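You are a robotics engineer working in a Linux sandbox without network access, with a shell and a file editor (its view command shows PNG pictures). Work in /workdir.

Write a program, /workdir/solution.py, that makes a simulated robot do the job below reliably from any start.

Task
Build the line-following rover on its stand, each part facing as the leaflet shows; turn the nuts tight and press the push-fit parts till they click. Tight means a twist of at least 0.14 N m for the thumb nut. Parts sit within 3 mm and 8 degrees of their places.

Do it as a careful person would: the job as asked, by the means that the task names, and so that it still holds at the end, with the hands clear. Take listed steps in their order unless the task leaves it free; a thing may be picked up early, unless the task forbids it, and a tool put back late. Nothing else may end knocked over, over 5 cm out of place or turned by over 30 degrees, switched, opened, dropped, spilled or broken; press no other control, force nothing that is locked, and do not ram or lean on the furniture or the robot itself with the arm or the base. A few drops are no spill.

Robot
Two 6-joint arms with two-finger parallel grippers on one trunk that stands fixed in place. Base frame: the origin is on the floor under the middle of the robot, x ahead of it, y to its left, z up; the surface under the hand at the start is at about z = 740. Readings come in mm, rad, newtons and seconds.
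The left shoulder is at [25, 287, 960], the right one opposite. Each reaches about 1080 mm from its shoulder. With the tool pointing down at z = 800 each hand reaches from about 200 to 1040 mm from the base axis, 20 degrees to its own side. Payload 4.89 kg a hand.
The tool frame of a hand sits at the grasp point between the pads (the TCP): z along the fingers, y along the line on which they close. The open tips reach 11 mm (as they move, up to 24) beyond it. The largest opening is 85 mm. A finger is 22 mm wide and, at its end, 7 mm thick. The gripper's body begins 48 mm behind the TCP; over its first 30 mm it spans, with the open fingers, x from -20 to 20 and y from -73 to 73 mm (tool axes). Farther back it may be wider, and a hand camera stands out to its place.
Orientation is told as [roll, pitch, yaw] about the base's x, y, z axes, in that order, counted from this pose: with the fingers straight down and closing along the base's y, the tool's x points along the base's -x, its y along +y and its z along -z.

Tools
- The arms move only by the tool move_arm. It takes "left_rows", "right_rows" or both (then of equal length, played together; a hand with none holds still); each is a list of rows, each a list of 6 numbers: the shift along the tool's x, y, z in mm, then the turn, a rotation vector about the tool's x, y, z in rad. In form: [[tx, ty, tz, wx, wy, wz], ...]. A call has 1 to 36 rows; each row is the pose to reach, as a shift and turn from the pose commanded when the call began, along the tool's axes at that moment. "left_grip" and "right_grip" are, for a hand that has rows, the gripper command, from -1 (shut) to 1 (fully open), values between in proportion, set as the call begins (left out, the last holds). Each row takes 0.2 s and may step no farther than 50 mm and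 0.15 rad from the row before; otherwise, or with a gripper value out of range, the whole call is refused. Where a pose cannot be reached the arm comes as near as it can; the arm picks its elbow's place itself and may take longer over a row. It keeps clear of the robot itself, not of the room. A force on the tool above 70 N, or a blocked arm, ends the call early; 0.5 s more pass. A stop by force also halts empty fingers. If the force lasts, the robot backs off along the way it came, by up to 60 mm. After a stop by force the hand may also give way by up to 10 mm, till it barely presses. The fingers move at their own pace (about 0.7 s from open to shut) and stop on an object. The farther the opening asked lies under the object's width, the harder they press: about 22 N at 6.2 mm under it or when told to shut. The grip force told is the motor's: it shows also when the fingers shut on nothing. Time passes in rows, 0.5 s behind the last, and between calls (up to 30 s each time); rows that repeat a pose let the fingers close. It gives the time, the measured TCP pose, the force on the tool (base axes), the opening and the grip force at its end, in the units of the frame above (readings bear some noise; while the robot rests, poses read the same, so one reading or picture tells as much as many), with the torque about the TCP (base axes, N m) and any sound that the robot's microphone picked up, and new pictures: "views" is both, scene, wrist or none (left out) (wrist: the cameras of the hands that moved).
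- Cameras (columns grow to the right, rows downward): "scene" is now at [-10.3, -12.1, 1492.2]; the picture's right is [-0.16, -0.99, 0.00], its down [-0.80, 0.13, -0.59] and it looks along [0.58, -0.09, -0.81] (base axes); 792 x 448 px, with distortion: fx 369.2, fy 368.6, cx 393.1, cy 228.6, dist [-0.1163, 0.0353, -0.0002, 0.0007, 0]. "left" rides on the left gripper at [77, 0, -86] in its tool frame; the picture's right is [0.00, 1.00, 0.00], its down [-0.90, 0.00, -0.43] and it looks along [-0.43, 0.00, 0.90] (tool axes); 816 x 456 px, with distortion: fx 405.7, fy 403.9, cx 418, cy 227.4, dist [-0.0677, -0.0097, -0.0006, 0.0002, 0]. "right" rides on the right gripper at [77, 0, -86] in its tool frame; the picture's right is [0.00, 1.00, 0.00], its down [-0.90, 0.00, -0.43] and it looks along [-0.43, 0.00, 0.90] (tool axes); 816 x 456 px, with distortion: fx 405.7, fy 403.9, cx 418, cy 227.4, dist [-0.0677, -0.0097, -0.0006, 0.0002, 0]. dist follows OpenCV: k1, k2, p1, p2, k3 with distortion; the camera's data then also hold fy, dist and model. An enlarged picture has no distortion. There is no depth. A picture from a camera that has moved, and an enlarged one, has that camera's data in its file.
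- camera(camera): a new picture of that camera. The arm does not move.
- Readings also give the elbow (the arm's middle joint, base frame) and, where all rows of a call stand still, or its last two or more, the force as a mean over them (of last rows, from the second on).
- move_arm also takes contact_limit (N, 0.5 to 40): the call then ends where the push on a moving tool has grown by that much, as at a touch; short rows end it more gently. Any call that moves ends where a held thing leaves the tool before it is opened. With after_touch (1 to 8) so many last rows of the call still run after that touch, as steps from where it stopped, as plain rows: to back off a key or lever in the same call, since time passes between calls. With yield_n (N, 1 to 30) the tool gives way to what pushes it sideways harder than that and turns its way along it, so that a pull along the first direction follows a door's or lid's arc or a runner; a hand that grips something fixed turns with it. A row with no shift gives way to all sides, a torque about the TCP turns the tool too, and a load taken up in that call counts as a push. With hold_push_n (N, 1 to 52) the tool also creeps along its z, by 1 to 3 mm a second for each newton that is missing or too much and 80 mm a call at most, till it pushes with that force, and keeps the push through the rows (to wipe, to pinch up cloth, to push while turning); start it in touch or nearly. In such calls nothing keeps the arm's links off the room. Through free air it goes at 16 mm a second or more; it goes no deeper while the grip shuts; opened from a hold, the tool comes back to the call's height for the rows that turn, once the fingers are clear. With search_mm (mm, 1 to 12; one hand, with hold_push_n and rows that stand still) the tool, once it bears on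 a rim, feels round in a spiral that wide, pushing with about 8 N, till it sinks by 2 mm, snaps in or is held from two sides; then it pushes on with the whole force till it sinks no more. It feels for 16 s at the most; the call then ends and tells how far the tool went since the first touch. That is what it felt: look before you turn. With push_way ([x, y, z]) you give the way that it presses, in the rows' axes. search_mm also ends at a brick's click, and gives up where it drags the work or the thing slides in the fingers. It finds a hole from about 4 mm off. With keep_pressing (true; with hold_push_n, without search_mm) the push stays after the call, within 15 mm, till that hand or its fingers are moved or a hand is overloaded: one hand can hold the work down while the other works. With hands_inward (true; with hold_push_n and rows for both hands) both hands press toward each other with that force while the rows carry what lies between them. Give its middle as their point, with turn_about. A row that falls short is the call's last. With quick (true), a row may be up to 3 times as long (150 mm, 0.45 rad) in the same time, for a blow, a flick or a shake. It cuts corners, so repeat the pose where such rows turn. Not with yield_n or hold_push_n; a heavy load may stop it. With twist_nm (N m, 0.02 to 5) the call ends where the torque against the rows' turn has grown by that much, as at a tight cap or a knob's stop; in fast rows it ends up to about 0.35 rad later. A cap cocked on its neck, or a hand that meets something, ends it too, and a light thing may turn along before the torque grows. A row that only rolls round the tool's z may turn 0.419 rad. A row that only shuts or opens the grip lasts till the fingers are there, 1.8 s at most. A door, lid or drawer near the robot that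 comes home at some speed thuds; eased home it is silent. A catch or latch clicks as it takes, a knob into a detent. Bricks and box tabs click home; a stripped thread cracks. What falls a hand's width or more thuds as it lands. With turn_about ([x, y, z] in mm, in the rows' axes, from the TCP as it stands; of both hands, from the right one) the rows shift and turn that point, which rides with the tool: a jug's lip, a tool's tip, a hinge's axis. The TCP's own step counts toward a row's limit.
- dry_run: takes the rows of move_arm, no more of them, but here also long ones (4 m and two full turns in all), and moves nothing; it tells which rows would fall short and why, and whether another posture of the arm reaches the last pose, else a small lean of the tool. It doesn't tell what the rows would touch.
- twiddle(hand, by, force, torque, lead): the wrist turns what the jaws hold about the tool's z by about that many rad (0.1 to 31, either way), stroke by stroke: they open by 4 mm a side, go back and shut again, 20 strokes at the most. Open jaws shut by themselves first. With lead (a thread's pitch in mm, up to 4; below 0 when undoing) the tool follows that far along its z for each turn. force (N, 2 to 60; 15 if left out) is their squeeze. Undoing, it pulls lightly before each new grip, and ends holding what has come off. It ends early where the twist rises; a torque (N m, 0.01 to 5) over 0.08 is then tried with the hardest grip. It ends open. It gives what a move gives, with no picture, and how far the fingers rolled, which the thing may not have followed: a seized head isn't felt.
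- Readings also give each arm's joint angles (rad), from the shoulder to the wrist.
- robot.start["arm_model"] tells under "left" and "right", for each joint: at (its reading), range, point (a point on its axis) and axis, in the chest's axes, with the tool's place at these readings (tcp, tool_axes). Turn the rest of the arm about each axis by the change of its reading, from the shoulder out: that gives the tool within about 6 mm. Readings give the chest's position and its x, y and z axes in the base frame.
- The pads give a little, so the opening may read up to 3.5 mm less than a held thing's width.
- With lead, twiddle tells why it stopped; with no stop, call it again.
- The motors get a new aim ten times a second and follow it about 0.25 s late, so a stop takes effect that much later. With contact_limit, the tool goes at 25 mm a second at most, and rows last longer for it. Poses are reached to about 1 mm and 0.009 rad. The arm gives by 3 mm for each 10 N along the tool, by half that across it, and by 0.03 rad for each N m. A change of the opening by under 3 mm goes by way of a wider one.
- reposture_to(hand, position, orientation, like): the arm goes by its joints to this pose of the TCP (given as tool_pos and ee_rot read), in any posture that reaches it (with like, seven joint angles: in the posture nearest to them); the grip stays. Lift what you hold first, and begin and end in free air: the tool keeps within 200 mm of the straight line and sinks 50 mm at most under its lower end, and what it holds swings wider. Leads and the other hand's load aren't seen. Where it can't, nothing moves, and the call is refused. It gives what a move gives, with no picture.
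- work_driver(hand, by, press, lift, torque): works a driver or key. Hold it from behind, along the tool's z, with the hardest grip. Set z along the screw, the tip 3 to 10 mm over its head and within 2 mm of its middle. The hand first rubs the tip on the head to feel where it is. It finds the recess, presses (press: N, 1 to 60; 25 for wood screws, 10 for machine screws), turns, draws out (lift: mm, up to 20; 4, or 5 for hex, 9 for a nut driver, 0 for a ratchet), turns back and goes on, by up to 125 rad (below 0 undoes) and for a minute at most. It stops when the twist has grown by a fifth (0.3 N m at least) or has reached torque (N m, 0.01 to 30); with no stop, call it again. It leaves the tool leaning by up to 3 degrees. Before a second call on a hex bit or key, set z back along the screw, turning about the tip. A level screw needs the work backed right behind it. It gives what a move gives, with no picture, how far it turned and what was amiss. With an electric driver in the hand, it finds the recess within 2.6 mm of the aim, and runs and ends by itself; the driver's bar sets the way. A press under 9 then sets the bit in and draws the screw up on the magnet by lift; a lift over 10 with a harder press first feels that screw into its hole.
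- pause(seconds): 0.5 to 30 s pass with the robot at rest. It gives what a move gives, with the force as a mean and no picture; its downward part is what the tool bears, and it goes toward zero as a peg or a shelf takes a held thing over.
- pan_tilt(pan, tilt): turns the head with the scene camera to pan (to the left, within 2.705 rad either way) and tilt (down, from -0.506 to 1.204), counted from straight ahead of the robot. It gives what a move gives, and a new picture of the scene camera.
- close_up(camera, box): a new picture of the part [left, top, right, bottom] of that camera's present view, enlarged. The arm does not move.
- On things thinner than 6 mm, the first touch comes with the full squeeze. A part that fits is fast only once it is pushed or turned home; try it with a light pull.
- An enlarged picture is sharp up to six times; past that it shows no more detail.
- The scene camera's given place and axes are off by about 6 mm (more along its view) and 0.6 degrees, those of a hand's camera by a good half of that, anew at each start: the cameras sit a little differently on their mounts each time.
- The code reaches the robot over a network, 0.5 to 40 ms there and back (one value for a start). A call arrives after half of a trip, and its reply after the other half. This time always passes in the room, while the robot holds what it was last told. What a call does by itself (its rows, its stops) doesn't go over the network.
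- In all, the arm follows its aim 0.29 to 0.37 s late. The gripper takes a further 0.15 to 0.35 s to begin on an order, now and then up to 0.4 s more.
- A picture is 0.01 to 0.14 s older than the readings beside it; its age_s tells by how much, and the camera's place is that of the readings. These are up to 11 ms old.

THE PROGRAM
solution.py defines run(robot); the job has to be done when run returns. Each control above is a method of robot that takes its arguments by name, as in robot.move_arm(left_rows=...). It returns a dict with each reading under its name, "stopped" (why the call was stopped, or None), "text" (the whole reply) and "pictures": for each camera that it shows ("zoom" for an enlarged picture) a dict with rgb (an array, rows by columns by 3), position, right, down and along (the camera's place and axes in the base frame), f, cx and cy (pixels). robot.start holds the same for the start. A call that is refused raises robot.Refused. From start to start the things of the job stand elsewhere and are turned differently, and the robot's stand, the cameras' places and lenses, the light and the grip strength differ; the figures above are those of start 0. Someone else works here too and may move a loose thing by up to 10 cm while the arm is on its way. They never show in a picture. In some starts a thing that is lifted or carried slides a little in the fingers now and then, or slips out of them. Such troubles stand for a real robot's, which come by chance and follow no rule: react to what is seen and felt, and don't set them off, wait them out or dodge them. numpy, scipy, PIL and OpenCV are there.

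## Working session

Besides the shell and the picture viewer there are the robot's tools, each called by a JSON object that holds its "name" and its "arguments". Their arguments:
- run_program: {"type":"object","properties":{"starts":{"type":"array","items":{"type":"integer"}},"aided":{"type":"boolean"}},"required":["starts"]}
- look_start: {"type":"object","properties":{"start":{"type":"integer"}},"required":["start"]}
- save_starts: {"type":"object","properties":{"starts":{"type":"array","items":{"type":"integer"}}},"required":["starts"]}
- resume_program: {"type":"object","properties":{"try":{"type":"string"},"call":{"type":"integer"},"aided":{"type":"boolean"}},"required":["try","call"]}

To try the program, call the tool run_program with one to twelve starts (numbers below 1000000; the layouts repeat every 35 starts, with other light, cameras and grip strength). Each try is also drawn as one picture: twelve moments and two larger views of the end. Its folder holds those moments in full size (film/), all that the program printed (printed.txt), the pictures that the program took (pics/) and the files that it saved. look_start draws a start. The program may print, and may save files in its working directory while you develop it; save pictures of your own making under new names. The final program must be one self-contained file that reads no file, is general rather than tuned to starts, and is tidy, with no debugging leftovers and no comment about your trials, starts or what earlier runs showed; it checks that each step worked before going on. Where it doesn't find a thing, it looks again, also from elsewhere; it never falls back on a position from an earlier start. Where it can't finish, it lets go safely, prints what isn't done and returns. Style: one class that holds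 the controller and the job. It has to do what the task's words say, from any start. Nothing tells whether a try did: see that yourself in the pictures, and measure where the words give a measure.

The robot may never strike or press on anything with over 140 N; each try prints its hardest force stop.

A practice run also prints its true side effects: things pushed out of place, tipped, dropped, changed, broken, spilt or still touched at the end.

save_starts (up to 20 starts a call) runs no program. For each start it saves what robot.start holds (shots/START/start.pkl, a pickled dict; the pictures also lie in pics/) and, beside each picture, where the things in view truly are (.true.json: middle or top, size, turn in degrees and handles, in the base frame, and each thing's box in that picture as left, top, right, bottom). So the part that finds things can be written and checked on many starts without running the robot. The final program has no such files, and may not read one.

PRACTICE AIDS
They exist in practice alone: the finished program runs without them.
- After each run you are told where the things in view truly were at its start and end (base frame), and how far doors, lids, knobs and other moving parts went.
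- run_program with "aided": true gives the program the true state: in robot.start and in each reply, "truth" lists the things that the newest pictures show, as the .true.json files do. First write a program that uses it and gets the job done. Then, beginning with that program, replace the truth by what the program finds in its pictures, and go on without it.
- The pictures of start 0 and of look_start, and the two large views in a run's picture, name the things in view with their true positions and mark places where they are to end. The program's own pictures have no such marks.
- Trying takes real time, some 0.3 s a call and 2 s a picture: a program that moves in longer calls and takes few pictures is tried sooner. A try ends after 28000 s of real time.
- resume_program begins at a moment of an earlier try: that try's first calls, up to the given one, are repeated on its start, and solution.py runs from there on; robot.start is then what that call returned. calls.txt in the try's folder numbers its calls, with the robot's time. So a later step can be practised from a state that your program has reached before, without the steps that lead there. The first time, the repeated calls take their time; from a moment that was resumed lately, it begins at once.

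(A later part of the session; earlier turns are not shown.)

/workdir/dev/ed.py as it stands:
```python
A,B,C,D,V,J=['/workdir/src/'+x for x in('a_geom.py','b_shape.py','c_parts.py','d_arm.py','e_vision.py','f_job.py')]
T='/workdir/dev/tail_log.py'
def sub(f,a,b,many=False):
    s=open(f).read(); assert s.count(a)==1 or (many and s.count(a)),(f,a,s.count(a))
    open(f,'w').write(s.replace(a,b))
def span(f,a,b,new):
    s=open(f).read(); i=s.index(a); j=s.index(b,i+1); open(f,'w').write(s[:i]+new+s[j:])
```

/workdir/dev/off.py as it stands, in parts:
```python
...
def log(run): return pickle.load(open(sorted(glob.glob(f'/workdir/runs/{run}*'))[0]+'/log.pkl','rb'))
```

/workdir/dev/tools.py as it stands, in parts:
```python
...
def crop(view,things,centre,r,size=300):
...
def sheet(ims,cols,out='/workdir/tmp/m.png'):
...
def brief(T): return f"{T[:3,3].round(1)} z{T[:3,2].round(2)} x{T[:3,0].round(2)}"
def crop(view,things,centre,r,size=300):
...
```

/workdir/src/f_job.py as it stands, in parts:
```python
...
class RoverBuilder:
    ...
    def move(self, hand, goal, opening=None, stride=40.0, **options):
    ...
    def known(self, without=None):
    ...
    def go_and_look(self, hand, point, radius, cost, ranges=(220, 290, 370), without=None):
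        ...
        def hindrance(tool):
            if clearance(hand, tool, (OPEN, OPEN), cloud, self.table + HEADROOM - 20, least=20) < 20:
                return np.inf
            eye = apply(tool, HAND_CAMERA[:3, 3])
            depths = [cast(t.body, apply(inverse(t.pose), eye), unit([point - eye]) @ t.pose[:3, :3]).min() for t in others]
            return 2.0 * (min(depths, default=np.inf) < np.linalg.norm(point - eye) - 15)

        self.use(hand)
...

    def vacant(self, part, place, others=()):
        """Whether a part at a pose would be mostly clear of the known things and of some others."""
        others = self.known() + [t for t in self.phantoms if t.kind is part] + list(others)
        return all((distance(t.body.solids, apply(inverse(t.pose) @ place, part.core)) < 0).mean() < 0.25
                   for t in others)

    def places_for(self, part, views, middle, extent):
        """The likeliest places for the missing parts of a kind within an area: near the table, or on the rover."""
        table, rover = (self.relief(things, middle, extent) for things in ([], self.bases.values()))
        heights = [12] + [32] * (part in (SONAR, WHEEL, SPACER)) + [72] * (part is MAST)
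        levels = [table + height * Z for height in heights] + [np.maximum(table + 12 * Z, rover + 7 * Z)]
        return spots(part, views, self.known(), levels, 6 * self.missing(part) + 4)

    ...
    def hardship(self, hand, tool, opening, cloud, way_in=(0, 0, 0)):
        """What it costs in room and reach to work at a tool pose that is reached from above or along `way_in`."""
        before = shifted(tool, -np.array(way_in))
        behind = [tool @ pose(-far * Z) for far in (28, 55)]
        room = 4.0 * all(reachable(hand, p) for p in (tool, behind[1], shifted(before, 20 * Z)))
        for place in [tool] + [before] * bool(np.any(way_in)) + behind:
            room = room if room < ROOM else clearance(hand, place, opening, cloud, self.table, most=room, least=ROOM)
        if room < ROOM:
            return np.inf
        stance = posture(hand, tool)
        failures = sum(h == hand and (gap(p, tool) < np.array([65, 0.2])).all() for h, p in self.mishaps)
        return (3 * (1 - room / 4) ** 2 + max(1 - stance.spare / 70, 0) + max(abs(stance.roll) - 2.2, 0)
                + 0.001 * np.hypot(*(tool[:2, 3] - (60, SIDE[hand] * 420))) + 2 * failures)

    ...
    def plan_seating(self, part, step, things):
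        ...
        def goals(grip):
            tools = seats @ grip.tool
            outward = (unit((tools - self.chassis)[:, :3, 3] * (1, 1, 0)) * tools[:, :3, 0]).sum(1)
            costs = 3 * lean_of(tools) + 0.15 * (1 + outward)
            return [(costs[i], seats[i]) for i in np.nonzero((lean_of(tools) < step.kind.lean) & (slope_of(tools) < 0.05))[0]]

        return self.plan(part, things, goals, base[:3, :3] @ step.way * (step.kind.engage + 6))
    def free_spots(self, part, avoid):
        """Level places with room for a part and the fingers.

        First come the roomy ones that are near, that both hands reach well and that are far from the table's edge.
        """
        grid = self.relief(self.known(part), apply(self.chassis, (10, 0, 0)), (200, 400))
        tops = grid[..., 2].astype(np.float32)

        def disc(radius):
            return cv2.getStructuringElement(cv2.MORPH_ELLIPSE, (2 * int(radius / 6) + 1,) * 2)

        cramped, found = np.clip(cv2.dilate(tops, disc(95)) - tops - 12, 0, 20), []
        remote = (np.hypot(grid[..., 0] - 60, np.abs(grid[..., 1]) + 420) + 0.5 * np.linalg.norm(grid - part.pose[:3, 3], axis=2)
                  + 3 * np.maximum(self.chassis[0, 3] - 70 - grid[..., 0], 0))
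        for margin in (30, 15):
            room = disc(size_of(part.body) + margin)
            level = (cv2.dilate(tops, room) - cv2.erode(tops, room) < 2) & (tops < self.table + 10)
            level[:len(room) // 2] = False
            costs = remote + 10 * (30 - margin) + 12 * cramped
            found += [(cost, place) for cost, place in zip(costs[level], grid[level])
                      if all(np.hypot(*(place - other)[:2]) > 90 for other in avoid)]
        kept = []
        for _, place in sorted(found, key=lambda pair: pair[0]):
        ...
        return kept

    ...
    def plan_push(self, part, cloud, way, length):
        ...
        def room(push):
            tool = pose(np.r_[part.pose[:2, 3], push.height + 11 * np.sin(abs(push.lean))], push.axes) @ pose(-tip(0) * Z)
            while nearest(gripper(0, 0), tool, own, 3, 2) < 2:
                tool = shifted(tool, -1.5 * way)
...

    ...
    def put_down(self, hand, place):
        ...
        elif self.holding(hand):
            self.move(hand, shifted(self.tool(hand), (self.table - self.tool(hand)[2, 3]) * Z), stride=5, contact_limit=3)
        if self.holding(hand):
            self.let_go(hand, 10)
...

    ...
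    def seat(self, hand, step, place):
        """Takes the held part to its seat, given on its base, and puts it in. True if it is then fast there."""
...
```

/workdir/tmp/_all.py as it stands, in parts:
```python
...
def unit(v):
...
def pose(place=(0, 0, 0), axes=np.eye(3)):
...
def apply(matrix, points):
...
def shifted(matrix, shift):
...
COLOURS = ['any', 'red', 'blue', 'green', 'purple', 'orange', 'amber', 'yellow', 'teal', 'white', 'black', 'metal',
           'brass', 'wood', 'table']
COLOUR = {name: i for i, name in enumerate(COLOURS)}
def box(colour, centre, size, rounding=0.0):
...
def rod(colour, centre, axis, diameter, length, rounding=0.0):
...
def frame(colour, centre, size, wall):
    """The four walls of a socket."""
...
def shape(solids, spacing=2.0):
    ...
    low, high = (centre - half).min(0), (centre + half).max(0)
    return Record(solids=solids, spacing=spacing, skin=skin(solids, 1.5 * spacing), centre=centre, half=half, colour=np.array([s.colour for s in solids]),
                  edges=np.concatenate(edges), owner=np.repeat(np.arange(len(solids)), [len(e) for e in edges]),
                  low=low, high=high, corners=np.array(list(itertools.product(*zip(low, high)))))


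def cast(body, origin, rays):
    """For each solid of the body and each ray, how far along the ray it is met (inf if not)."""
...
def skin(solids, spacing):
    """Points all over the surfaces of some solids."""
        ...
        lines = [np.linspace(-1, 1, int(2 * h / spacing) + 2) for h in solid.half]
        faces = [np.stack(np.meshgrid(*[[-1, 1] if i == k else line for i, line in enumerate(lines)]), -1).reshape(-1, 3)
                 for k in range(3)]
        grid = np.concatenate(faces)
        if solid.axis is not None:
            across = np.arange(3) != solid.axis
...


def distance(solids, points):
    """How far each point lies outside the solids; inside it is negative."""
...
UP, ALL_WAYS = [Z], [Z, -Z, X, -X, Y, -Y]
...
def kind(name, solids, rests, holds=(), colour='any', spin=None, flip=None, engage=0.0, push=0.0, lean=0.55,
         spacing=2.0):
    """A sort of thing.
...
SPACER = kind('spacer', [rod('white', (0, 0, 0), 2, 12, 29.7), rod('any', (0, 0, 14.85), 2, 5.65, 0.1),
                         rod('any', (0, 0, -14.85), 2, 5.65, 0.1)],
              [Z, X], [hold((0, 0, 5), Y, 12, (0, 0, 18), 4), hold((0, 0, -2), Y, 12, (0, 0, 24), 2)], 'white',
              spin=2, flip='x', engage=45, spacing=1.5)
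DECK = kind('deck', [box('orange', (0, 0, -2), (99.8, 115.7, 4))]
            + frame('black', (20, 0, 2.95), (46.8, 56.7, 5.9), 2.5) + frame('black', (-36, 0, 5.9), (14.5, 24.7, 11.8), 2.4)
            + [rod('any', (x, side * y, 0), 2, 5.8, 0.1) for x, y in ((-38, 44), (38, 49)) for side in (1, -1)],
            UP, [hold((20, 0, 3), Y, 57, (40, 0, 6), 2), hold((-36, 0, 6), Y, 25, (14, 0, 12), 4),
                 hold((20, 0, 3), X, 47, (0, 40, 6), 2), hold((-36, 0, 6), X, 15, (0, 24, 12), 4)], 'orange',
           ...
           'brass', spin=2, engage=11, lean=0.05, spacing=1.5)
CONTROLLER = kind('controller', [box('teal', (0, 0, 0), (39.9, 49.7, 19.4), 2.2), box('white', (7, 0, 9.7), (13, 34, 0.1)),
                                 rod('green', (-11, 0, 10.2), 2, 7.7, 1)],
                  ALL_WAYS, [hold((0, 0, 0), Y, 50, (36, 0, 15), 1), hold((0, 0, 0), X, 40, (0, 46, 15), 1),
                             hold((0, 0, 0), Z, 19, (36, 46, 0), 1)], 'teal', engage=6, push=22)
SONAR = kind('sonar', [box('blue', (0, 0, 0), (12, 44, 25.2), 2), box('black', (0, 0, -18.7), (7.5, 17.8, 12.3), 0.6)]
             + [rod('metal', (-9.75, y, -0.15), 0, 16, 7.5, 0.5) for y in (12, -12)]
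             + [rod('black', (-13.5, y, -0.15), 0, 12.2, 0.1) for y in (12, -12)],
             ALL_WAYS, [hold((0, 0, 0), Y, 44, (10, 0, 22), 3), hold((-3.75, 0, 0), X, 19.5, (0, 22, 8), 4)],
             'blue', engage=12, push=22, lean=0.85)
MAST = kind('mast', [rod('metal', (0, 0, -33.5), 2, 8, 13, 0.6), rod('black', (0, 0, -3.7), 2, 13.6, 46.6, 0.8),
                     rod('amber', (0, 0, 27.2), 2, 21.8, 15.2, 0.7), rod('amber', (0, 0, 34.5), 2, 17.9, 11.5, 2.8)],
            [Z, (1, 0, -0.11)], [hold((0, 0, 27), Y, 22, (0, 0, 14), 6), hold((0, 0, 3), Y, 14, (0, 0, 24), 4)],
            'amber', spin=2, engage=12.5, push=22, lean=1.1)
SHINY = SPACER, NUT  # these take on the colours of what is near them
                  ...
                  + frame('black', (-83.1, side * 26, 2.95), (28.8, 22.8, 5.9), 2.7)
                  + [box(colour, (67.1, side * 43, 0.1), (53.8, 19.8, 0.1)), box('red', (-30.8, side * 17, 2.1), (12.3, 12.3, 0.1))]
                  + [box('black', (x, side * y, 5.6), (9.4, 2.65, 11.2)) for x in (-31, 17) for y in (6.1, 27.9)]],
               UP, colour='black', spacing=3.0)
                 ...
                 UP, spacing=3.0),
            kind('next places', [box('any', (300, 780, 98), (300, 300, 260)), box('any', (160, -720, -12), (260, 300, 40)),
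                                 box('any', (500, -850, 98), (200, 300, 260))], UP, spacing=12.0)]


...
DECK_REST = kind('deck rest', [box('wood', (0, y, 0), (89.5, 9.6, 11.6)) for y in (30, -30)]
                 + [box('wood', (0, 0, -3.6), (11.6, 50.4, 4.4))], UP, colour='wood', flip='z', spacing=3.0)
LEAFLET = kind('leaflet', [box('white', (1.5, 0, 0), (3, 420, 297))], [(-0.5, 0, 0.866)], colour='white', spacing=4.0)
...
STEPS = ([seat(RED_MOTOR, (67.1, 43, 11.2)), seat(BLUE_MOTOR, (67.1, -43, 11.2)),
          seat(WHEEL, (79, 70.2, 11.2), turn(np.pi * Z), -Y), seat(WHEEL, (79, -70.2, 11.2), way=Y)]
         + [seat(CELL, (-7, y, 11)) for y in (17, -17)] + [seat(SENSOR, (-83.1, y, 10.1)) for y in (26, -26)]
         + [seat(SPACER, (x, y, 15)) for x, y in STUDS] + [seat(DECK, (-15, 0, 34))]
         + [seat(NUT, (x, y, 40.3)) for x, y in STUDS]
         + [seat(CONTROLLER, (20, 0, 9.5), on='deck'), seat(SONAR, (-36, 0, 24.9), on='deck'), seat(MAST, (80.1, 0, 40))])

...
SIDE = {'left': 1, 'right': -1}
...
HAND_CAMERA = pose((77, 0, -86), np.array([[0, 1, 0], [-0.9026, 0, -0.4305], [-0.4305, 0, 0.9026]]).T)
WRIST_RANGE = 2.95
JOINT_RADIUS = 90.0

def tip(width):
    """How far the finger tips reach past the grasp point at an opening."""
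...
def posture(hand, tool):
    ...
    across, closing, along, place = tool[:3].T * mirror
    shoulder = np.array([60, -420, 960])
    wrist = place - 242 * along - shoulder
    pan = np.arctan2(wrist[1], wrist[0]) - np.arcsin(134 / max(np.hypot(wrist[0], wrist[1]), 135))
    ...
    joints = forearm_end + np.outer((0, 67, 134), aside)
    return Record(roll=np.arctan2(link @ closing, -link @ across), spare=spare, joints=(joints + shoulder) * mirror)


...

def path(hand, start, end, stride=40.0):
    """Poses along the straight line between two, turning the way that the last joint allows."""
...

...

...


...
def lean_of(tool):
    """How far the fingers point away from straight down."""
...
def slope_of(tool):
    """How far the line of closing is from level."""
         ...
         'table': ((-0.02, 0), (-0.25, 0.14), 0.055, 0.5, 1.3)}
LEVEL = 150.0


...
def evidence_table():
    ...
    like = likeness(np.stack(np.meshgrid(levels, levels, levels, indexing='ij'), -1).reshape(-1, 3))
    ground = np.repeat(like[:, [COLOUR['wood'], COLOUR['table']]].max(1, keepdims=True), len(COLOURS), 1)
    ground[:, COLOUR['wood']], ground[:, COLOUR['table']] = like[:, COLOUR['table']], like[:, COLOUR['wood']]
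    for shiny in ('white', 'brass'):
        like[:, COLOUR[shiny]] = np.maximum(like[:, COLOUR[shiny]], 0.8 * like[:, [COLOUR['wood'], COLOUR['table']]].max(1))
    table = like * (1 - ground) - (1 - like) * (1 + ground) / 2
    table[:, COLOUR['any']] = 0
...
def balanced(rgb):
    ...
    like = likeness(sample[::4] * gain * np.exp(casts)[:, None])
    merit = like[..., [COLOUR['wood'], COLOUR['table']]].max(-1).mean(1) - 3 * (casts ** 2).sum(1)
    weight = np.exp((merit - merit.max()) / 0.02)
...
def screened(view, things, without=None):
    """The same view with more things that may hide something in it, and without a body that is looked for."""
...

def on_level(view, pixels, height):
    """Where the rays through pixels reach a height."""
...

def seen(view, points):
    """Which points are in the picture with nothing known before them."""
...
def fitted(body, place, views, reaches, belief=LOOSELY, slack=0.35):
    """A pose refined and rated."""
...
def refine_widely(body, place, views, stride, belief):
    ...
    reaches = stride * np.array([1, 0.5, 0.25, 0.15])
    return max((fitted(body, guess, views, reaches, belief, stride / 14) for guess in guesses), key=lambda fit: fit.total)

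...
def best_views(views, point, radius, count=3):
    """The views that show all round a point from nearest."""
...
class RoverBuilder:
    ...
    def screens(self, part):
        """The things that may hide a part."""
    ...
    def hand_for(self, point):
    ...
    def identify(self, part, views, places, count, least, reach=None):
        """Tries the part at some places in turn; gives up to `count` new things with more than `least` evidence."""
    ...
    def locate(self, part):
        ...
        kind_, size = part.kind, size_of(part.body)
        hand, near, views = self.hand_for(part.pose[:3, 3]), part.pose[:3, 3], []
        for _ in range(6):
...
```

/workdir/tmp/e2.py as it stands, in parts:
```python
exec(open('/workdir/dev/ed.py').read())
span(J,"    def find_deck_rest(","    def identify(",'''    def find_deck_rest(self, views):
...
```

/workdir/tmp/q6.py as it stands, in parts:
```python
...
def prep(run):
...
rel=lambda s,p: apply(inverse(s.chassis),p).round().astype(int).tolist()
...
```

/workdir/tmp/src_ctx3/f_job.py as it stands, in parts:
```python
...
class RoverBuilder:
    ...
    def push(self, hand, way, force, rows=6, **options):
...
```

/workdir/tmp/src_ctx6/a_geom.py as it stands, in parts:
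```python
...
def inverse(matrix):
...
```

View /workdir/tmp/m.png

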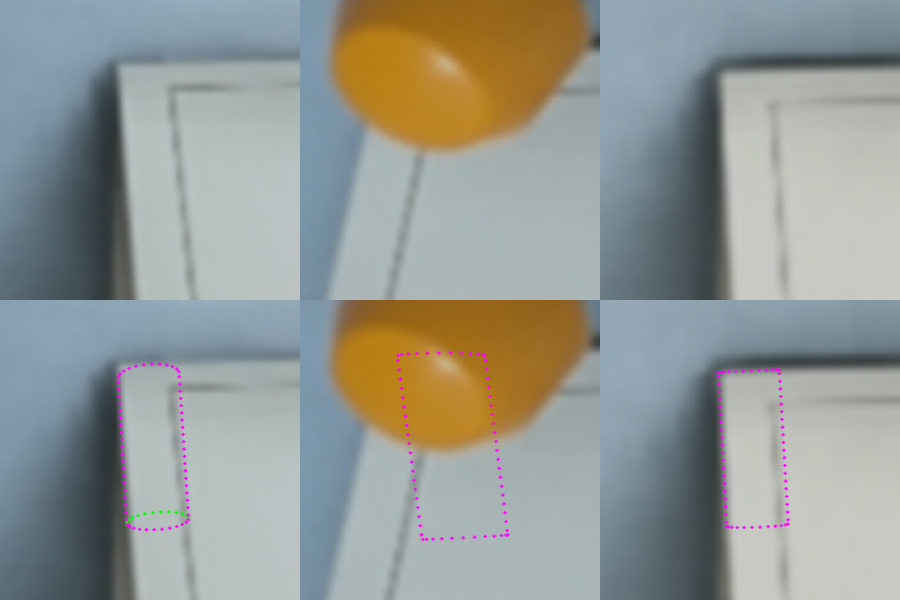

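```bash
cd /workdir && cat > tmp/e3.py <<'E'
exec(open('/workdir/dev/ed.py').read())
span(J,"    def vacant(","    def places_for(",'''    def vacant(self, part, place, others=()):
        """Whether a part at a pose would be mostly clear of the known things and of some others."""
        def overlap(other):
            margin = 2.5 if other.kind is LEAFLET else 0
            return (distance(other.body.solids, apply(inverse(other.pose) @ place, part.core)) < margin).mean()

        return max(map(overlap, self.known() + [t for t in self.phantoms if t.kind is part] + list(others))) < 0.25

''')
sub(B,'''    return Record(solids=solids, spacing=spacing, skin=skin(solids, 1.5 * spacing), centre=centre, half=half, colour=np.array([s.colour for s in solids]),
                  edges=np.concatenate(edges), owner=np.repeat(np.arange(len(solids)), [len(e) for e in edges]),
                  low=low, high=high, corners=np.array(list(itertools.product(*zip(low, high)))))''',
'''    return Record(solids=solids, half=half, colour=np.array([s.colour for s in solids]),
                  spacing=spacing, skin=skin(solids, 1.5 * spacing),
                  edges=np.concatenate(edges), owner=np.repeat(np.arange(len(solids)), [len(e) for e in edges]),
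                  low=low, high=high, corners=np.array(list(itertools.product(*zip(low, high)))))''')
sub(B,'''        faces = [np.stack(np.meshgrid(*[[-1, 1] if i == k else line for i, line in enumerate(lines)]), -1).reshape(-1, 3)
                 for k in range(3)]
        grid = np.concatenate(faces)
''','''        faces = [np.meshgrid(*[[-1, 1] if i == k else line for i, line in enumerate(lines)]) for k in range(3)]
        grid = np.concatenate([np.stack(face, -1).reshape(-1, 3) for face in faces])
''')
sub(C,"""            + frame('black', (20, 0, 2.95), (46.8, 56.7, 5.9), 2.5) + frame('black', (-36, 0, 5.9), (14.5, 24.7, 11.8), 2.4)
""","""            + frame('black', (20, 0, 2.95), (46.8, 56.7, 5.9), 2.5)
            + frame('black', (-36, 0, 5.9), (14.5, 24.7, 11.8), 2.4)
""")
sub(C,"""CONTROLLER = kind('controller', [box('teal', (0, 0, 0), (39.9, 49.7, 19.4), 2.2), box('white', (7, 0, 9.7), (13, 34, 0.1)),
                                 rod('green', (-11, 0, 10.2), 2, 7.7, 1)],""","""CONTROLLER = kind('controller', [box('teal', (0, 0, 0), (39.9, 49.7, 19.4), 2.2),
                                 box('white', (7, 0, 9.7), (13, 34, 0.1)), rod('green', (-11, 0, 10.2), 2, 7.7, 1)],""")
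sub(C,"""                  + [box(colour, (67.1, side * 43, 0.1), (53.8, 19.8, 0.1)), box('red', (-30.8, side * 17, 2.1), (12.3, 12.3, 0.1))]
""","""                  + [box(colour, (67.1, side * 43, 0.1), (53.8, 19.8, 0.1))]
                  + [box('red', (-30.8, side * 17, 2.1), (12.3, 12.3, 0.1))]
""")
sub(C,"""            kind('next places', [box('any', (300, 780, 98), (300, 300, 260)), box('any', (160, -720, -12), (260, 300, 40)),
                                 box('any', (500, -850, 98), (200, 300, 260))], UP, spacing=12.0)]""",
"""            kind('next places', [box('any', (300, 780, 98), (300, 300, 260)),
                                 box('any', (160, -720, -12), (260, 300, 40)),
                                 box('any', (500, -850, 98), (200, 300, 260))], UP, spacing=12.0)]""")
sub(C,"""         + [seat(CONTROLLER, (20, 0, 9.5), on='deck'), seat(SONAR, (-36, 0, 24.9), on='deck'), seat(MAST, (80.1, 0, 40))])""",
"""         + [seat(CONTROLLER, (20, 0, 9.5), on='deck'), seat(SONAR, (-36, 0, 24.9), on='deck')]
         + [seat(MAST, (80.1, 0, 40))])""")
sub(V,"""    ground = np.repeat(like[:, [COLOUR['wood'], COLOUR['table']]].max(1, keepdims=True), len(COLOURS), 1)
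    ground[:, COLOUR['wood']], ground[:, COLOUR['table']] = like[:, COLOUR['table']], like[:, COLOUR['wood']]
    for shiny in ('white', 'brass'):
        like[:, COLOUR[shiny]] = np.maximum(like[:, COLOUR[shiny]], 0.8 * like[:, [COLOUR['wood'], COLOUR['table']]].max(1))
""","""    ground = np.repeat(like[:, GROUNDS].max(1, keepdims=True), len(COLOURS), 1)
    ground[:, GROUNDS] = like[:, GROUNDS[::-1]]
    for shiny in ('white', 'brass'):
        like[:, COLOUR[shiny]] = np.maximum(like[:, COLOUR[shiny]], 0.8 * like[:, GROUNDS].max(1))
""")
sub(V,"like[..., [COLOUR['wood'], COLOUR['table']]].max(-1)","like[..., GROUNDS].max(-1)")
sub(V,"LEVEL = 150.0\n","GROUNDS = [COLOUR['wood'], COLOUR['table']]\nLEVEL = 150.0  # the usual brightness of the surroundings\n")
sub(V,"""    return max((fitted(body, guess, views, reaches, belief, stride / 14) for guess in guesses), key=lambda fit: fit.total)""",
"""    fits = [fitted(body, guess, views, reaches, belief, stride / 14) for guess in guesses]
    return max(fits, key=lambda fit: fit.total)""")
sub(J,"""            depths = [cast(t.body, apply(inverse(t.pose), eye), unit([point - eye]) @ t.pose[:3, :3]).min() for t in others]
""","""            depths = [cast(t.body, apply(inverse(t.pose), eye), unit([point - eye]) @ t.pose[:3, :3]).min()
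                      for t in others]
""")
sub(J,"""            return [(costs[i], seats[i]) for i in np.nonzero((lean_of(tools) < step.kind.lean) & (slope_of(tools) < 0.05))[0]]
""","""            upright = (lean_of(tools) < step.kind.lean) & (slope_of(tools) < 0.05)
            return list(zip(costs[upright], seats[upright]))
""")
sub(J,"""        remote = (np.hypot(grid[..., 0] - 60, np.abs(grid[..., 1]) + 420) + 0.5 * np.linalg.norm(grid - part.pose[:3, 3], axis=2)
""","""        remote = (np.hypot(grid[..., 0] - SHOULDER[0], np.abs(grid[..., 1]) - SHOULDER[1])
                  + 0.5 * np.linalg.norm(grid - part.pose[:3, 3], axis=2)
""")
sub(J,"(tool[:2, 3] - (60, SIDE[hand] * 420))","(tool[:2, 3] - SHOULDER[:2] * (1, -SIDE[hand]))")
sub(D,"""    shoulder = np.array([60, -420, 960])
    wrist = place - 242 * along - shoulder""","""    wrist = place - 242 * along - SHOULDER""")
sub(D,"(joints + shoulder) * mirror","(joints + SHOULDER) * mirror")
sub(D,"WRIST_RANGE = 2.95\n","SHOULDER = np.array([60, -420, 960])  # where the right arm's first two axes meet\nWRIST_RANGE = 2.95\n")
sub(J,"""            tool = pose(np.r_[part.pose[:2, 3], push.height + 11 * np.sin(abs(push.lean))], push.axes) @ pose(-tip(0) * Z)
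""","""            tips = np.r_[part.pose[:2, 3], push.height + 11 * np.sin(abs(push.lean))]
            tool = pose(tips, push.axes) @ pose(-tip(0) * Z)
""")
sub(J,"""            self.move(hand, shifted(self.tool(hand), (self.table - self.tool(hand)[2, 3]) * Z), stride=5, contact_limit=3)
""","""            here = self.tool(hand)
            self.move(hand, shifted(here, (self.table - here[2, 3]) * Z), stride=5, contact_limit=3)
""")
E
python tmp/e3.py; grep -n "body\.centre\|\.centre" src/*.py | grep -v "solid\.centre\|s\.centre\|view\.centre\|way\.centre\|bulk\.centre"; awk 'length>120{print FILENAME":"FNR": "$0}' src/*.py; sed -n '284,292p' src/f_job.py
(python tmp/q5.py 028_start23 028_start25 > tmp/o1.txt 2>&1 &  python tmp/q5.py 028_start29 028_start28 > tmp/o2.txt 2>&1; wait); cat tmp/o1.txt tmp/o2.txt
```

```text
    def hand_for(self, point):
        return 'left' if point[1] > 0 else 'right'

    # ------------------------------------------------------------ getting to know the room

    def find_stand(self):
        """Finds the chassis and the leaflet, roughly, with the head's camera."""
        square = resting_turns(CHASSIS, np.arange(-0.3, 0.31, 0.1))
028_start23 162 s missing {} new [] weak [('spacer', 0.35), ('spacer', 0.34)]
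028_start25 270 s missing {} new [] weak [('controller', 0.33), ('spacer', 0.37)]
028_start29 256 s missing {} new [('cell', array([ 80., 459., -24.]), 0.62), ('spacer', array([ 205., -323.,  -22.]), 0.36)] weak [('spacer', 0.36), ('thumb nut', 0.39), ('thumb nut', 0.31)]
028_start28 179 s missing {} new [] weak [('spacer', 0.38), ('thumb nut', 0.33)]
```

```bash
cd /workdir && cat > tmp/q8.py <<'E'
__name__='x'; exec(open('/workdir/tmp/q6.py').read())
s,V,m,e=prep('028_start29')
s.furniture+=[t for t in s.old if t.kind is DECK_REST]; s.loose=[t for t in s.old if t.kind in [x.kind for x in STEPS] and t.kind not in SHINY]
pl=s.places_for(SPACER,V,m,e); print([rel(s,p) for p in pl])
p=min(pl,key=lambda p:np.linalg.norm(p-apply(s.chassis,(205,-323,-22))))
f=s.identify(SPACER,V,[p],1,0.1)[0]; Lf=s.furniture[0]
print(f.share,brief(inverse(Lf.pose)@f.pose), np.percentile(distance(Lf.body.solids,apply(inverse(Lf.pose)@f.pose,SPACER.core)),(0,25,50,75,100)))
ch=best_views([screened(v,s.screens(f)) for v in V],p,15)
sheet([crop(v,[(LEAFLET.body,Lf.pose)],p,40) for v in ch]+[crop(v,[(SPACER.body,f.pose)],p,40) for v in ch],3)
E
python tmp/q8.py
```

```text
[[71, 208, -20], [-27, 208, 0], [-137, -62, -20], [-182, -4, -20], [-44, 386, -20], [83, -172, -20], [96, -327, -20], [53, 121, -20], [-154, 368, -20], [53, -367, -20], [-154, -367, -20], [-154, 121, -20], [53, 368, -20], [-94, -324, -20], [51, -119, -20], [-154, -122, -20], [353, 91, -20], [91, -314, 0], [-154, -242, -20], [146, -284, -20], [-154, -229, 0], [211, -337, -20], [-49, 363, 0], [326, 93, 0], [43, 453, -20], [-62, -124, -20], [-147, 353, 0], [-134, -77, 0]]
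0.3568796136365154 [  -6.1 -201.3 -128.2] z[-0.46 -0.03 -0.89] x[-0.88  0.18  0.45] [-1.46  2.84  6.13  9.42 14.61]
```

View /workdir/tmp/m.png

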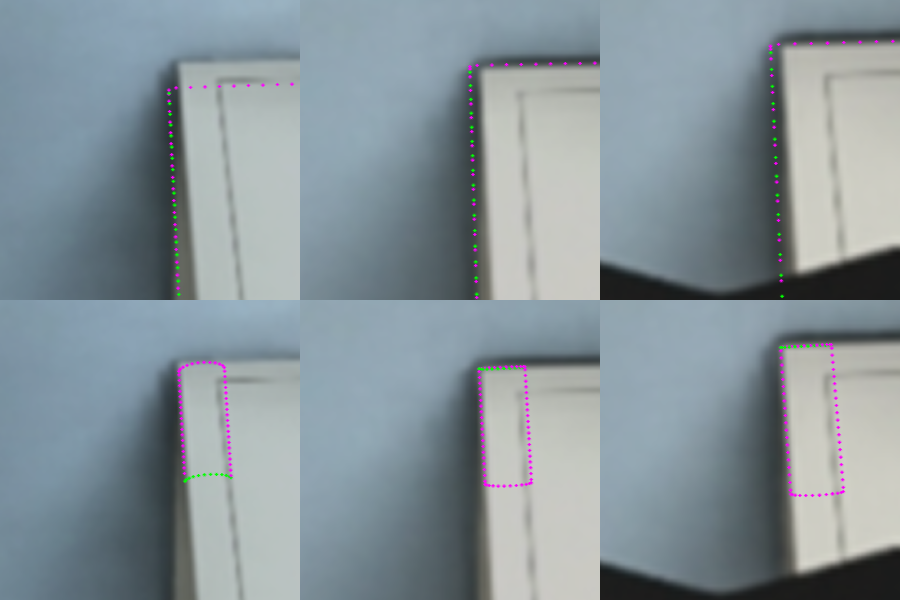

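```bash
cd /workdir && cat tmp/v8.py; head -12 tmp/v4.py
```

```text
__name__='x'; exec(open('/workdir/tmp/v4.py').read())
def check(P,V):
    P=P@pose((0,0,-148.5)); ys,zs=np.meshgrid(np.arange(240,-241,-1.0),np.arange(130,-31,-1.0)); G=apply(P,np.stack([0*ys,ys,zs],-1)); acc=[]
    for v in V:
        ok=seen(v,G[::4,::4].reshape(-1,3)).reshape(G[::4,::4].shape[:2]); ok=cv2.erode(cv2.resize(ok.astype(np.uint8),G.shape[1::-1],interpolation=0),np.ones((21,21)))>0
        im=sample(v.lab,project(v,G)); g=np.hypot(cv2.Sobel(im[...,0],5,1,0),cv2.Sobel(im[...,0],5,0,1)); g[~ok]=np.nan; acc.append(g)
    m=np.nan_to_num(np.nanmean(acc,0)); p=m[10:120].mean(0)
    return 'L',240-p[:60].argmax(),'R',240-(420+p[420:].argmax()),'bottom',[130-(100+m[100:,a:a+120].mean(1).argmax()) for a in (40,320)]
for run in sys.argv[1:]:
    s=offline(run,0); L=log(run); t0=time.process_time()
    names=[os.path.basename(f)[:-4] for f in sorted(glob.glob(f'/workdir/runs/{run}/pics/*_zoom.png'))[:2]]
    p=pic(run,names[1]); view=make_view(p,cam_of(p)); behind=apply(s.chassis,(250,-110,0))
    P=search(LEAFLET, behind, [view], 170, [744], resting_turns(LEAFLET, np.arange(-0.8, 0.81, 0.1)))[0]
    P=refine(LEAFLET.body, P, [view], (24, 12, 6), UPRIGHT)[0]
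    V=[view_from(e,L['mounts']) for e in L['log'][:30] if e['radius']==400]
    f=refine_widely(LEAFLET.body,P,V,14,UPRIGHT)
    print(run,brief(f.pose),'from scene',(twist_between(P,f.pose)*[1,1,1,57,57,57])[[0,1,5]].round(1),round(f.share,2),round(time.process_time()-t0),*map(str,check(f.pose,V)),flush=True)
exec(open('/workdir/dev/off.py').read())
def pic(run,name):
    d=sorted(glob.glob(f'/workdir/runs/{run}*'))[0]; J=json.load(open(f'{d}/pics/{name}.json')); J['rgb']=cv2.imread(f'{d}/pics/{name}.png')[:,:,::-1].copy(); return J
if __name__=='__main__':
  ims=[]
  for st in (20,22,23,24,25,28):
    run=f'028_start{st}'; s=offline(run,0); lf=s.furniture[0]
    names=[os.path.basename(f)[:-4] for f in sorted(glob.glob(f'/workdir/runs/{run}/pics/*_zoom.png'))[:2]]
    p=pic(run,names[1]); v=make_view(p,cam_of(p)); ims.append(crop(v,[(lf.body,lf.pose)],lf.pose[:3,3],300,420))
  sheet(ims,3)
```

```bash
cd /workdir && cat dev/smoke.py; cat > tmp/q9.py <<'E'
exec(open('/workdir/dev/off.py').read())
import ast,builtins
src=open('/workdir/tmp/_all.py').read(); tree=ast.parse(src)
names={n.id for n in ast.walk(tree) if isinstance(n,ast.Name) and isinstance(n.ctx,ast.Load)}|{n.attr for n in ast.walk(tree) if isinstance(n,ast.Attribute) and isinstance(n.ctx,ast.Load)}
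top=[n.name for n in ast.walk(tree) if isinstance(n,(ast.FunctionDef,ast.ClassDef))]+[t.id for n in tree.body if isinstance(n,ast.Assign) for x in n.targets for t in ast.walk(x) if isinstance(t,ast.Name)]
print('unused',[t for t in top if t not in names])
for f in [n for n in ast.walk(tree) if isinstance(n,ast.FunctionDef)]:
    loads={n.id for n in ast.walk(f) if isinstance(n,ast.Name) and isinstance(n.ctx,ast.Load)}
    st={n.id for n in ast.walk(f) if isinstance(n,ast.Name) and isinstance(n.ctx,ast.Store)}|{a.arg for a in f.args.args}
    u=st-loads-{'_'}
    if u: print(f.name,'unused locals',u)
allstore={n.id for n in ast.walk(tree) if isinstance(n,ast.Name) and isinstance(n.ctx,ast.Store)}|{a.arg for n in ast.walk(tree) if isinstance(n,ast.arguments) for a in n.args+n.kwonlyargs+[x for x in (n.vararg,n.kwarg) if x]}|set(top)
print('undefined',{n.id for n in ast.walk(tree) if isinstance(n,ast.Name)}-allstore-set(dir(builtins))-{'np','cv2','itertools','Record','inverse','minimum_filter1d','cKDTree','Rotation'})
kw={k.arg for n in ast.walk(tree) if isinstance(n,ast.Call) and getattr(n.func,'id','')=='Record' for k in n.keywords}|{n.attr for n in ast.walk(tree) if isinstance(n,ast.Attribute) and isinstance(n.ctx,ast.Store)}
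attrs={n.attr for n in ast.walk(tree) if isinstance(n,ast.Attribute) and isinstance(n.ctx,ast.Load)}
print('unread fields',kw-attrs)
print('self attrs undefined',{n.attr for n in ast.walk(tree) if isinstance(n,ast.Attribute) and getattr(n.value,'id','')=='self'}-set(top)-kw)
E
python tmp/q9.py
```

```text
_survey0=_B.survey
def _survey(s):
    _survey0(s); s.fill_album(); s.done=[STEPS[0]]
    nut=[t for t in s.loose if t.kind is NUT][0]; s.forget(nut); _say('forgot',nut.pose[:3,3])
    s.hunt(NUT,apply(s.chassis,(0,250,0))); s.done=[]
_B.survey=_survey
unused ['on_level', 'run', '__init__']
hand_for unused locals {'self'}
undefined set()
unread fields {None, 'pull'}
self attrs undefined set()
```

```bash
cd /workdir && cat > tmp/e4.py <<'E'
exec(open('/workdir/dev/ed.py').read())
span(V,"def on_level(","def seen(","")
span(J,"    def hand_for(self, point):","    # ------------------------------------------------------------ getting to know","")
sub(J,"self.hand_for(","hand_for(",True)
sub(D,"def path(hand,",'''def hand_for(point):
    return 'left' if point[1] > 0 else 'right'


def path(hand,''')
E
python tmp/e4.py && python tmp/q9.py && python dev/build.py log 1 +smoke
```

```text
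unused ['run', '__init__']
undefined set()
unread fields {None, 'pull'}
self attrs undefined set()
2219 lines
```

{"name": "run_program", "arguments": {"starts": [29]}}

```text
start 29: the program ran to its end; ended at 671 s after 296 calls; force stops 0; side effects: none; picture: runs/029_start29/film.png
truly, at the start (base frame, mm): long spacer middle [554.0, -7.0, 755.0], turned 23.0 degrees; long spacer middle [710.0, 199.0, 763.0], turned -137.0 degrees; long spacer middle [808.0, 199.0, 755.0], turned 106.0 degrees; long spacer middle [692.0, 379.0, 755.0], turned -155.0 degrees; top deck middle [916.0, 308.0, 748.0], turned 180.0 degrees; gear motor middle [569.0, 313.0, 758.0], turned 123.0 degrees; rover wheel middle [740.0, 145.0, 776.0], turned -176.0 degrees; line sensor middle [878.0, 35.0, 750.0], turned 145.0 degrees; gear motor middle [593.0, -216.0, 759.0], turned 18.0 degrees; rover wheel middle [740.0, -165.0, 776.0], turned -173.0 degrees; line sensor middle [750.0, -437.0, 750.0], turned -91.0 degrees; battery cell middle [813.0, 449.0, 749.0], turned -90.0 degrees; battery cell middle [912.0, 123.0, 749.0], turned 94.0 degrees; thumb nut middle [595.0, -73.0, 746.0], turned -11.0 degrees; thumb nut middle [825.0, -184.0, 746.0], turned -139.0 degrees; thumb nut middle [835.0, -332.0, 746.0], turned -170.0 degrees
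truly, at the end (base frame, mm): long spacer middle [554.0, -7.0, 755.0], turned 23.0 degrees; long spacer middle [710.0, 199.0, 763.0], turned -137.0 degrees; long spacer middle [808.0, 199.0, 755.0], turned 106.0 degrees; long spacer middle [692.0, 379.0, 755.0], turned -155.0 degrees; top deck middle [916.0, 308.0, 748.0], turned 180.0 degrees; gear motor middle [802.0, 34.0, 783.0], turned -90.0 degrees; rover wheel middle [740.0, 145.0, 776.0], turned -176.0 degrees; line sensor middle [878.0, 35.0, 750.0], turned 145.0 degrees; gear motor middle [593.0, -216.0, 759.0], turned 18.0 degrees; rover wheel middle [740.0, -165.0, 776.0], turned -173.0 degrees; line sensor middle [750.0, -437.0, 750.0], turned -91.0 degrees; battery cell middle [813.0, 449.0, 749.0], turned -90.0 degrees; battery cell middle [912.0, 123.0, 749.0], turned 94.0 degrees; thumb nut middle [595.0, -73.0, 746.0], turned -11.0 degrees; thumb nut middle [825.0, -184.0, 746.0], turned -139.0 degrees; thumb nut middle [835.0, -332.0, 746.0], turned -170.0 degrees
Not done: blue motor, wheel, wheel, cell, cell, line sensor, line sensor, spacer, spacer, spacer, spacer, deck, thumb nut, thumb nut, thumb nut, thumb nut, controller, sonar, mast
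real 709 s; {'HUNT': 1}
```

```bash
cd /workdir && cut -c1-260 runs/029_start29/trace.txt; python - <<'E'
exec(open('/workdir/dev/off.py').read())
L=log('029'); C=L['things'][0][1]
print([(n,apply(inverse(C),T[:3,3]).round().tolist()) for n,T in L['things'] if n in('spacer','leaflet','deck rest')])
E
python dev/build.py log
```

```text
[ 290s c73] chassis [735.  -10.  772.3] z[0. 0. 1.] x[ 1. -0. -0.] [('left', array([-5.62, -2.76,  3.27,  0.18,  0.32,  0.22])), ('right', array([-0.68, -1.84, -4.07, -0.06,  0.15, -0.13]))] missing {} weak [('spacer', np.float64(0.3))]
[ 358s c119]  album 22 30
[ 358s c119] forgot [ 825.88 -184.83  748.82]
[ 371s c128]   places [[581, 111, 752], [565, 376, 752], [783, 108, 752], [791, 356, 752], [888, 70, 752]]
[ 427s c136]  locate thumb nut False [582.  114.3 744.6] z[-1.   -0.04 -0.07] x[-0.06 -0.22  0.97] moved [8.5  1.64] views [55, 56, 57] share -0.22 
[ 443s c143]  locate thumb nut False [570.7 394.3 758.2] z[-0.   -0.92 -0.39] x[ 0.02 -0.39  0.92] moved [20.18  1.97] views [58, 59, 60] share -0.41 
[ 443s c143]   follow 3 views (52, 54) doubtful [] missing 1
[ 504s c190]   places [[943, 331, 752], [1191, -439, 752], [598, 486, 752], [883, 218, 752], [1191, 166, 752]]
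[ 557s c199]  locate thumb nut False [921.3 343.6 746.3] z[-0.34  0.29  0.9 ] x[ 0.77 -0.46  0.44] moved [26.09  0.46] views [83, 84, 85] share -0.28 
[ 571s c207]  locate thumb nut False [1204.7 -435.   750.7] z[ 0.44 -0.42  0.79] x[-0.56  0.56  0.61] moved [14.57  0.66] views [86, 87, 88] share -0.73 
[ 571s c207]   follow 22 views (61, 82) doubtful [] missing 1
[ 639s c255]   places [[826, -184, 752], [638, -339, 752], [788, 111, 752], [583, 111, 752], [408, -544, 752]]
[ 651s c260]  locate thumb nut True [ 825.  -184.6  747.1] z[0.01 0.02 1.  ] x[ 0.95 -0.32 -0.01] moved [0.92 0.25] views [111, 112] share 0.75 
[ 651s c260]   follow 22 views (89, 110) doubtful [] missing 0
[ 651s c260]  HUNT thumb nut [735.2  240.04 772.34] missing 0 [('[ 825.  -184.6  747.1] z[0.01 0.02 1.  ] x[ 0.95 -0.32 -0.01]', np.float64(0.75), '')]
[ 651s c260] == 0 red motor
[ 665s c266]  locate red motor True [569.1 313.1 758.3] z[-0.25 -0.    0.97] x[-0.8  -0.57 -0.21] moved [0.41 0.03] views [113, 114] share 0.66 
[ 668s c266]  plan  left w 21.6 open 34.6 cost 0.0 take z [ 0.25  0.   -0.97] goal [794.6  33.  805.6] z[ 0. -0. -1.] x[-1.  0. -0.] spare 146
[ 679s c274]  take w 20.8 [-0.3   0.    0.3  -0.18 -0.22 -0.26] view 115
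[ 688s c278]  aim held [ 0.43 -0.08 -0.81 -0.02  0.33  0.16] base [-0.08  0.07  0.24  0.04 -0.04 -0.06] view 116
[ 694s c284]    adv 5.5 [-0.2 -0.4  6.8] 2.0:-0 [-0.  -0.5  2. ] F [0.2, 0.3, -0.4] w 20.8
[ 701s c290]    adv 22 [-0.  -0.5  2. ] 1.9:1!touch 1.9:2 0.9:3(-1,-1,-0)!snap 0.9:3(-1,-1,-0) 0.9:3 0.9:-1 [-0.2  0.7  0.9] F [-0.2, -0.4, -2.0] w 20.8
[ 705s c294]  seated view 117 [ 0.2  -0.11  0.28 -0.38 -0.42  0.06] share 0.63 owed 0 base [ 0.26  0.75  0.02 -0.05  0.06  0.08]
[ 705s c294] mem 413
[ 709s c296] cpu {'travel': 8, 'picture': 3, 'look': 18, 'go_and_look': 25, 'calibrate': 13, 'sweep': 13, 'find_furniture': 9, 'places_for': 25, 'identify': 208, 'find_parts': 166, 'survey': 197, 'fill_album': 9, 'locate': 27, 'follow_up': 90, 'hunt': 101, 'pl
[('leaflet', [259.0, -117.0, 102.0]), ('deck rest', [146.0, 201.0, -27.0]), ('spacer', [-181.0, 3.0, -17.0]), ('spacer', [-43.0, 389.0, -17.0]), ('spacer', [-25.0, 209.0, -9.0]), ('spacer', [73.0, 209.0, -17.0])]
2209 lines
```

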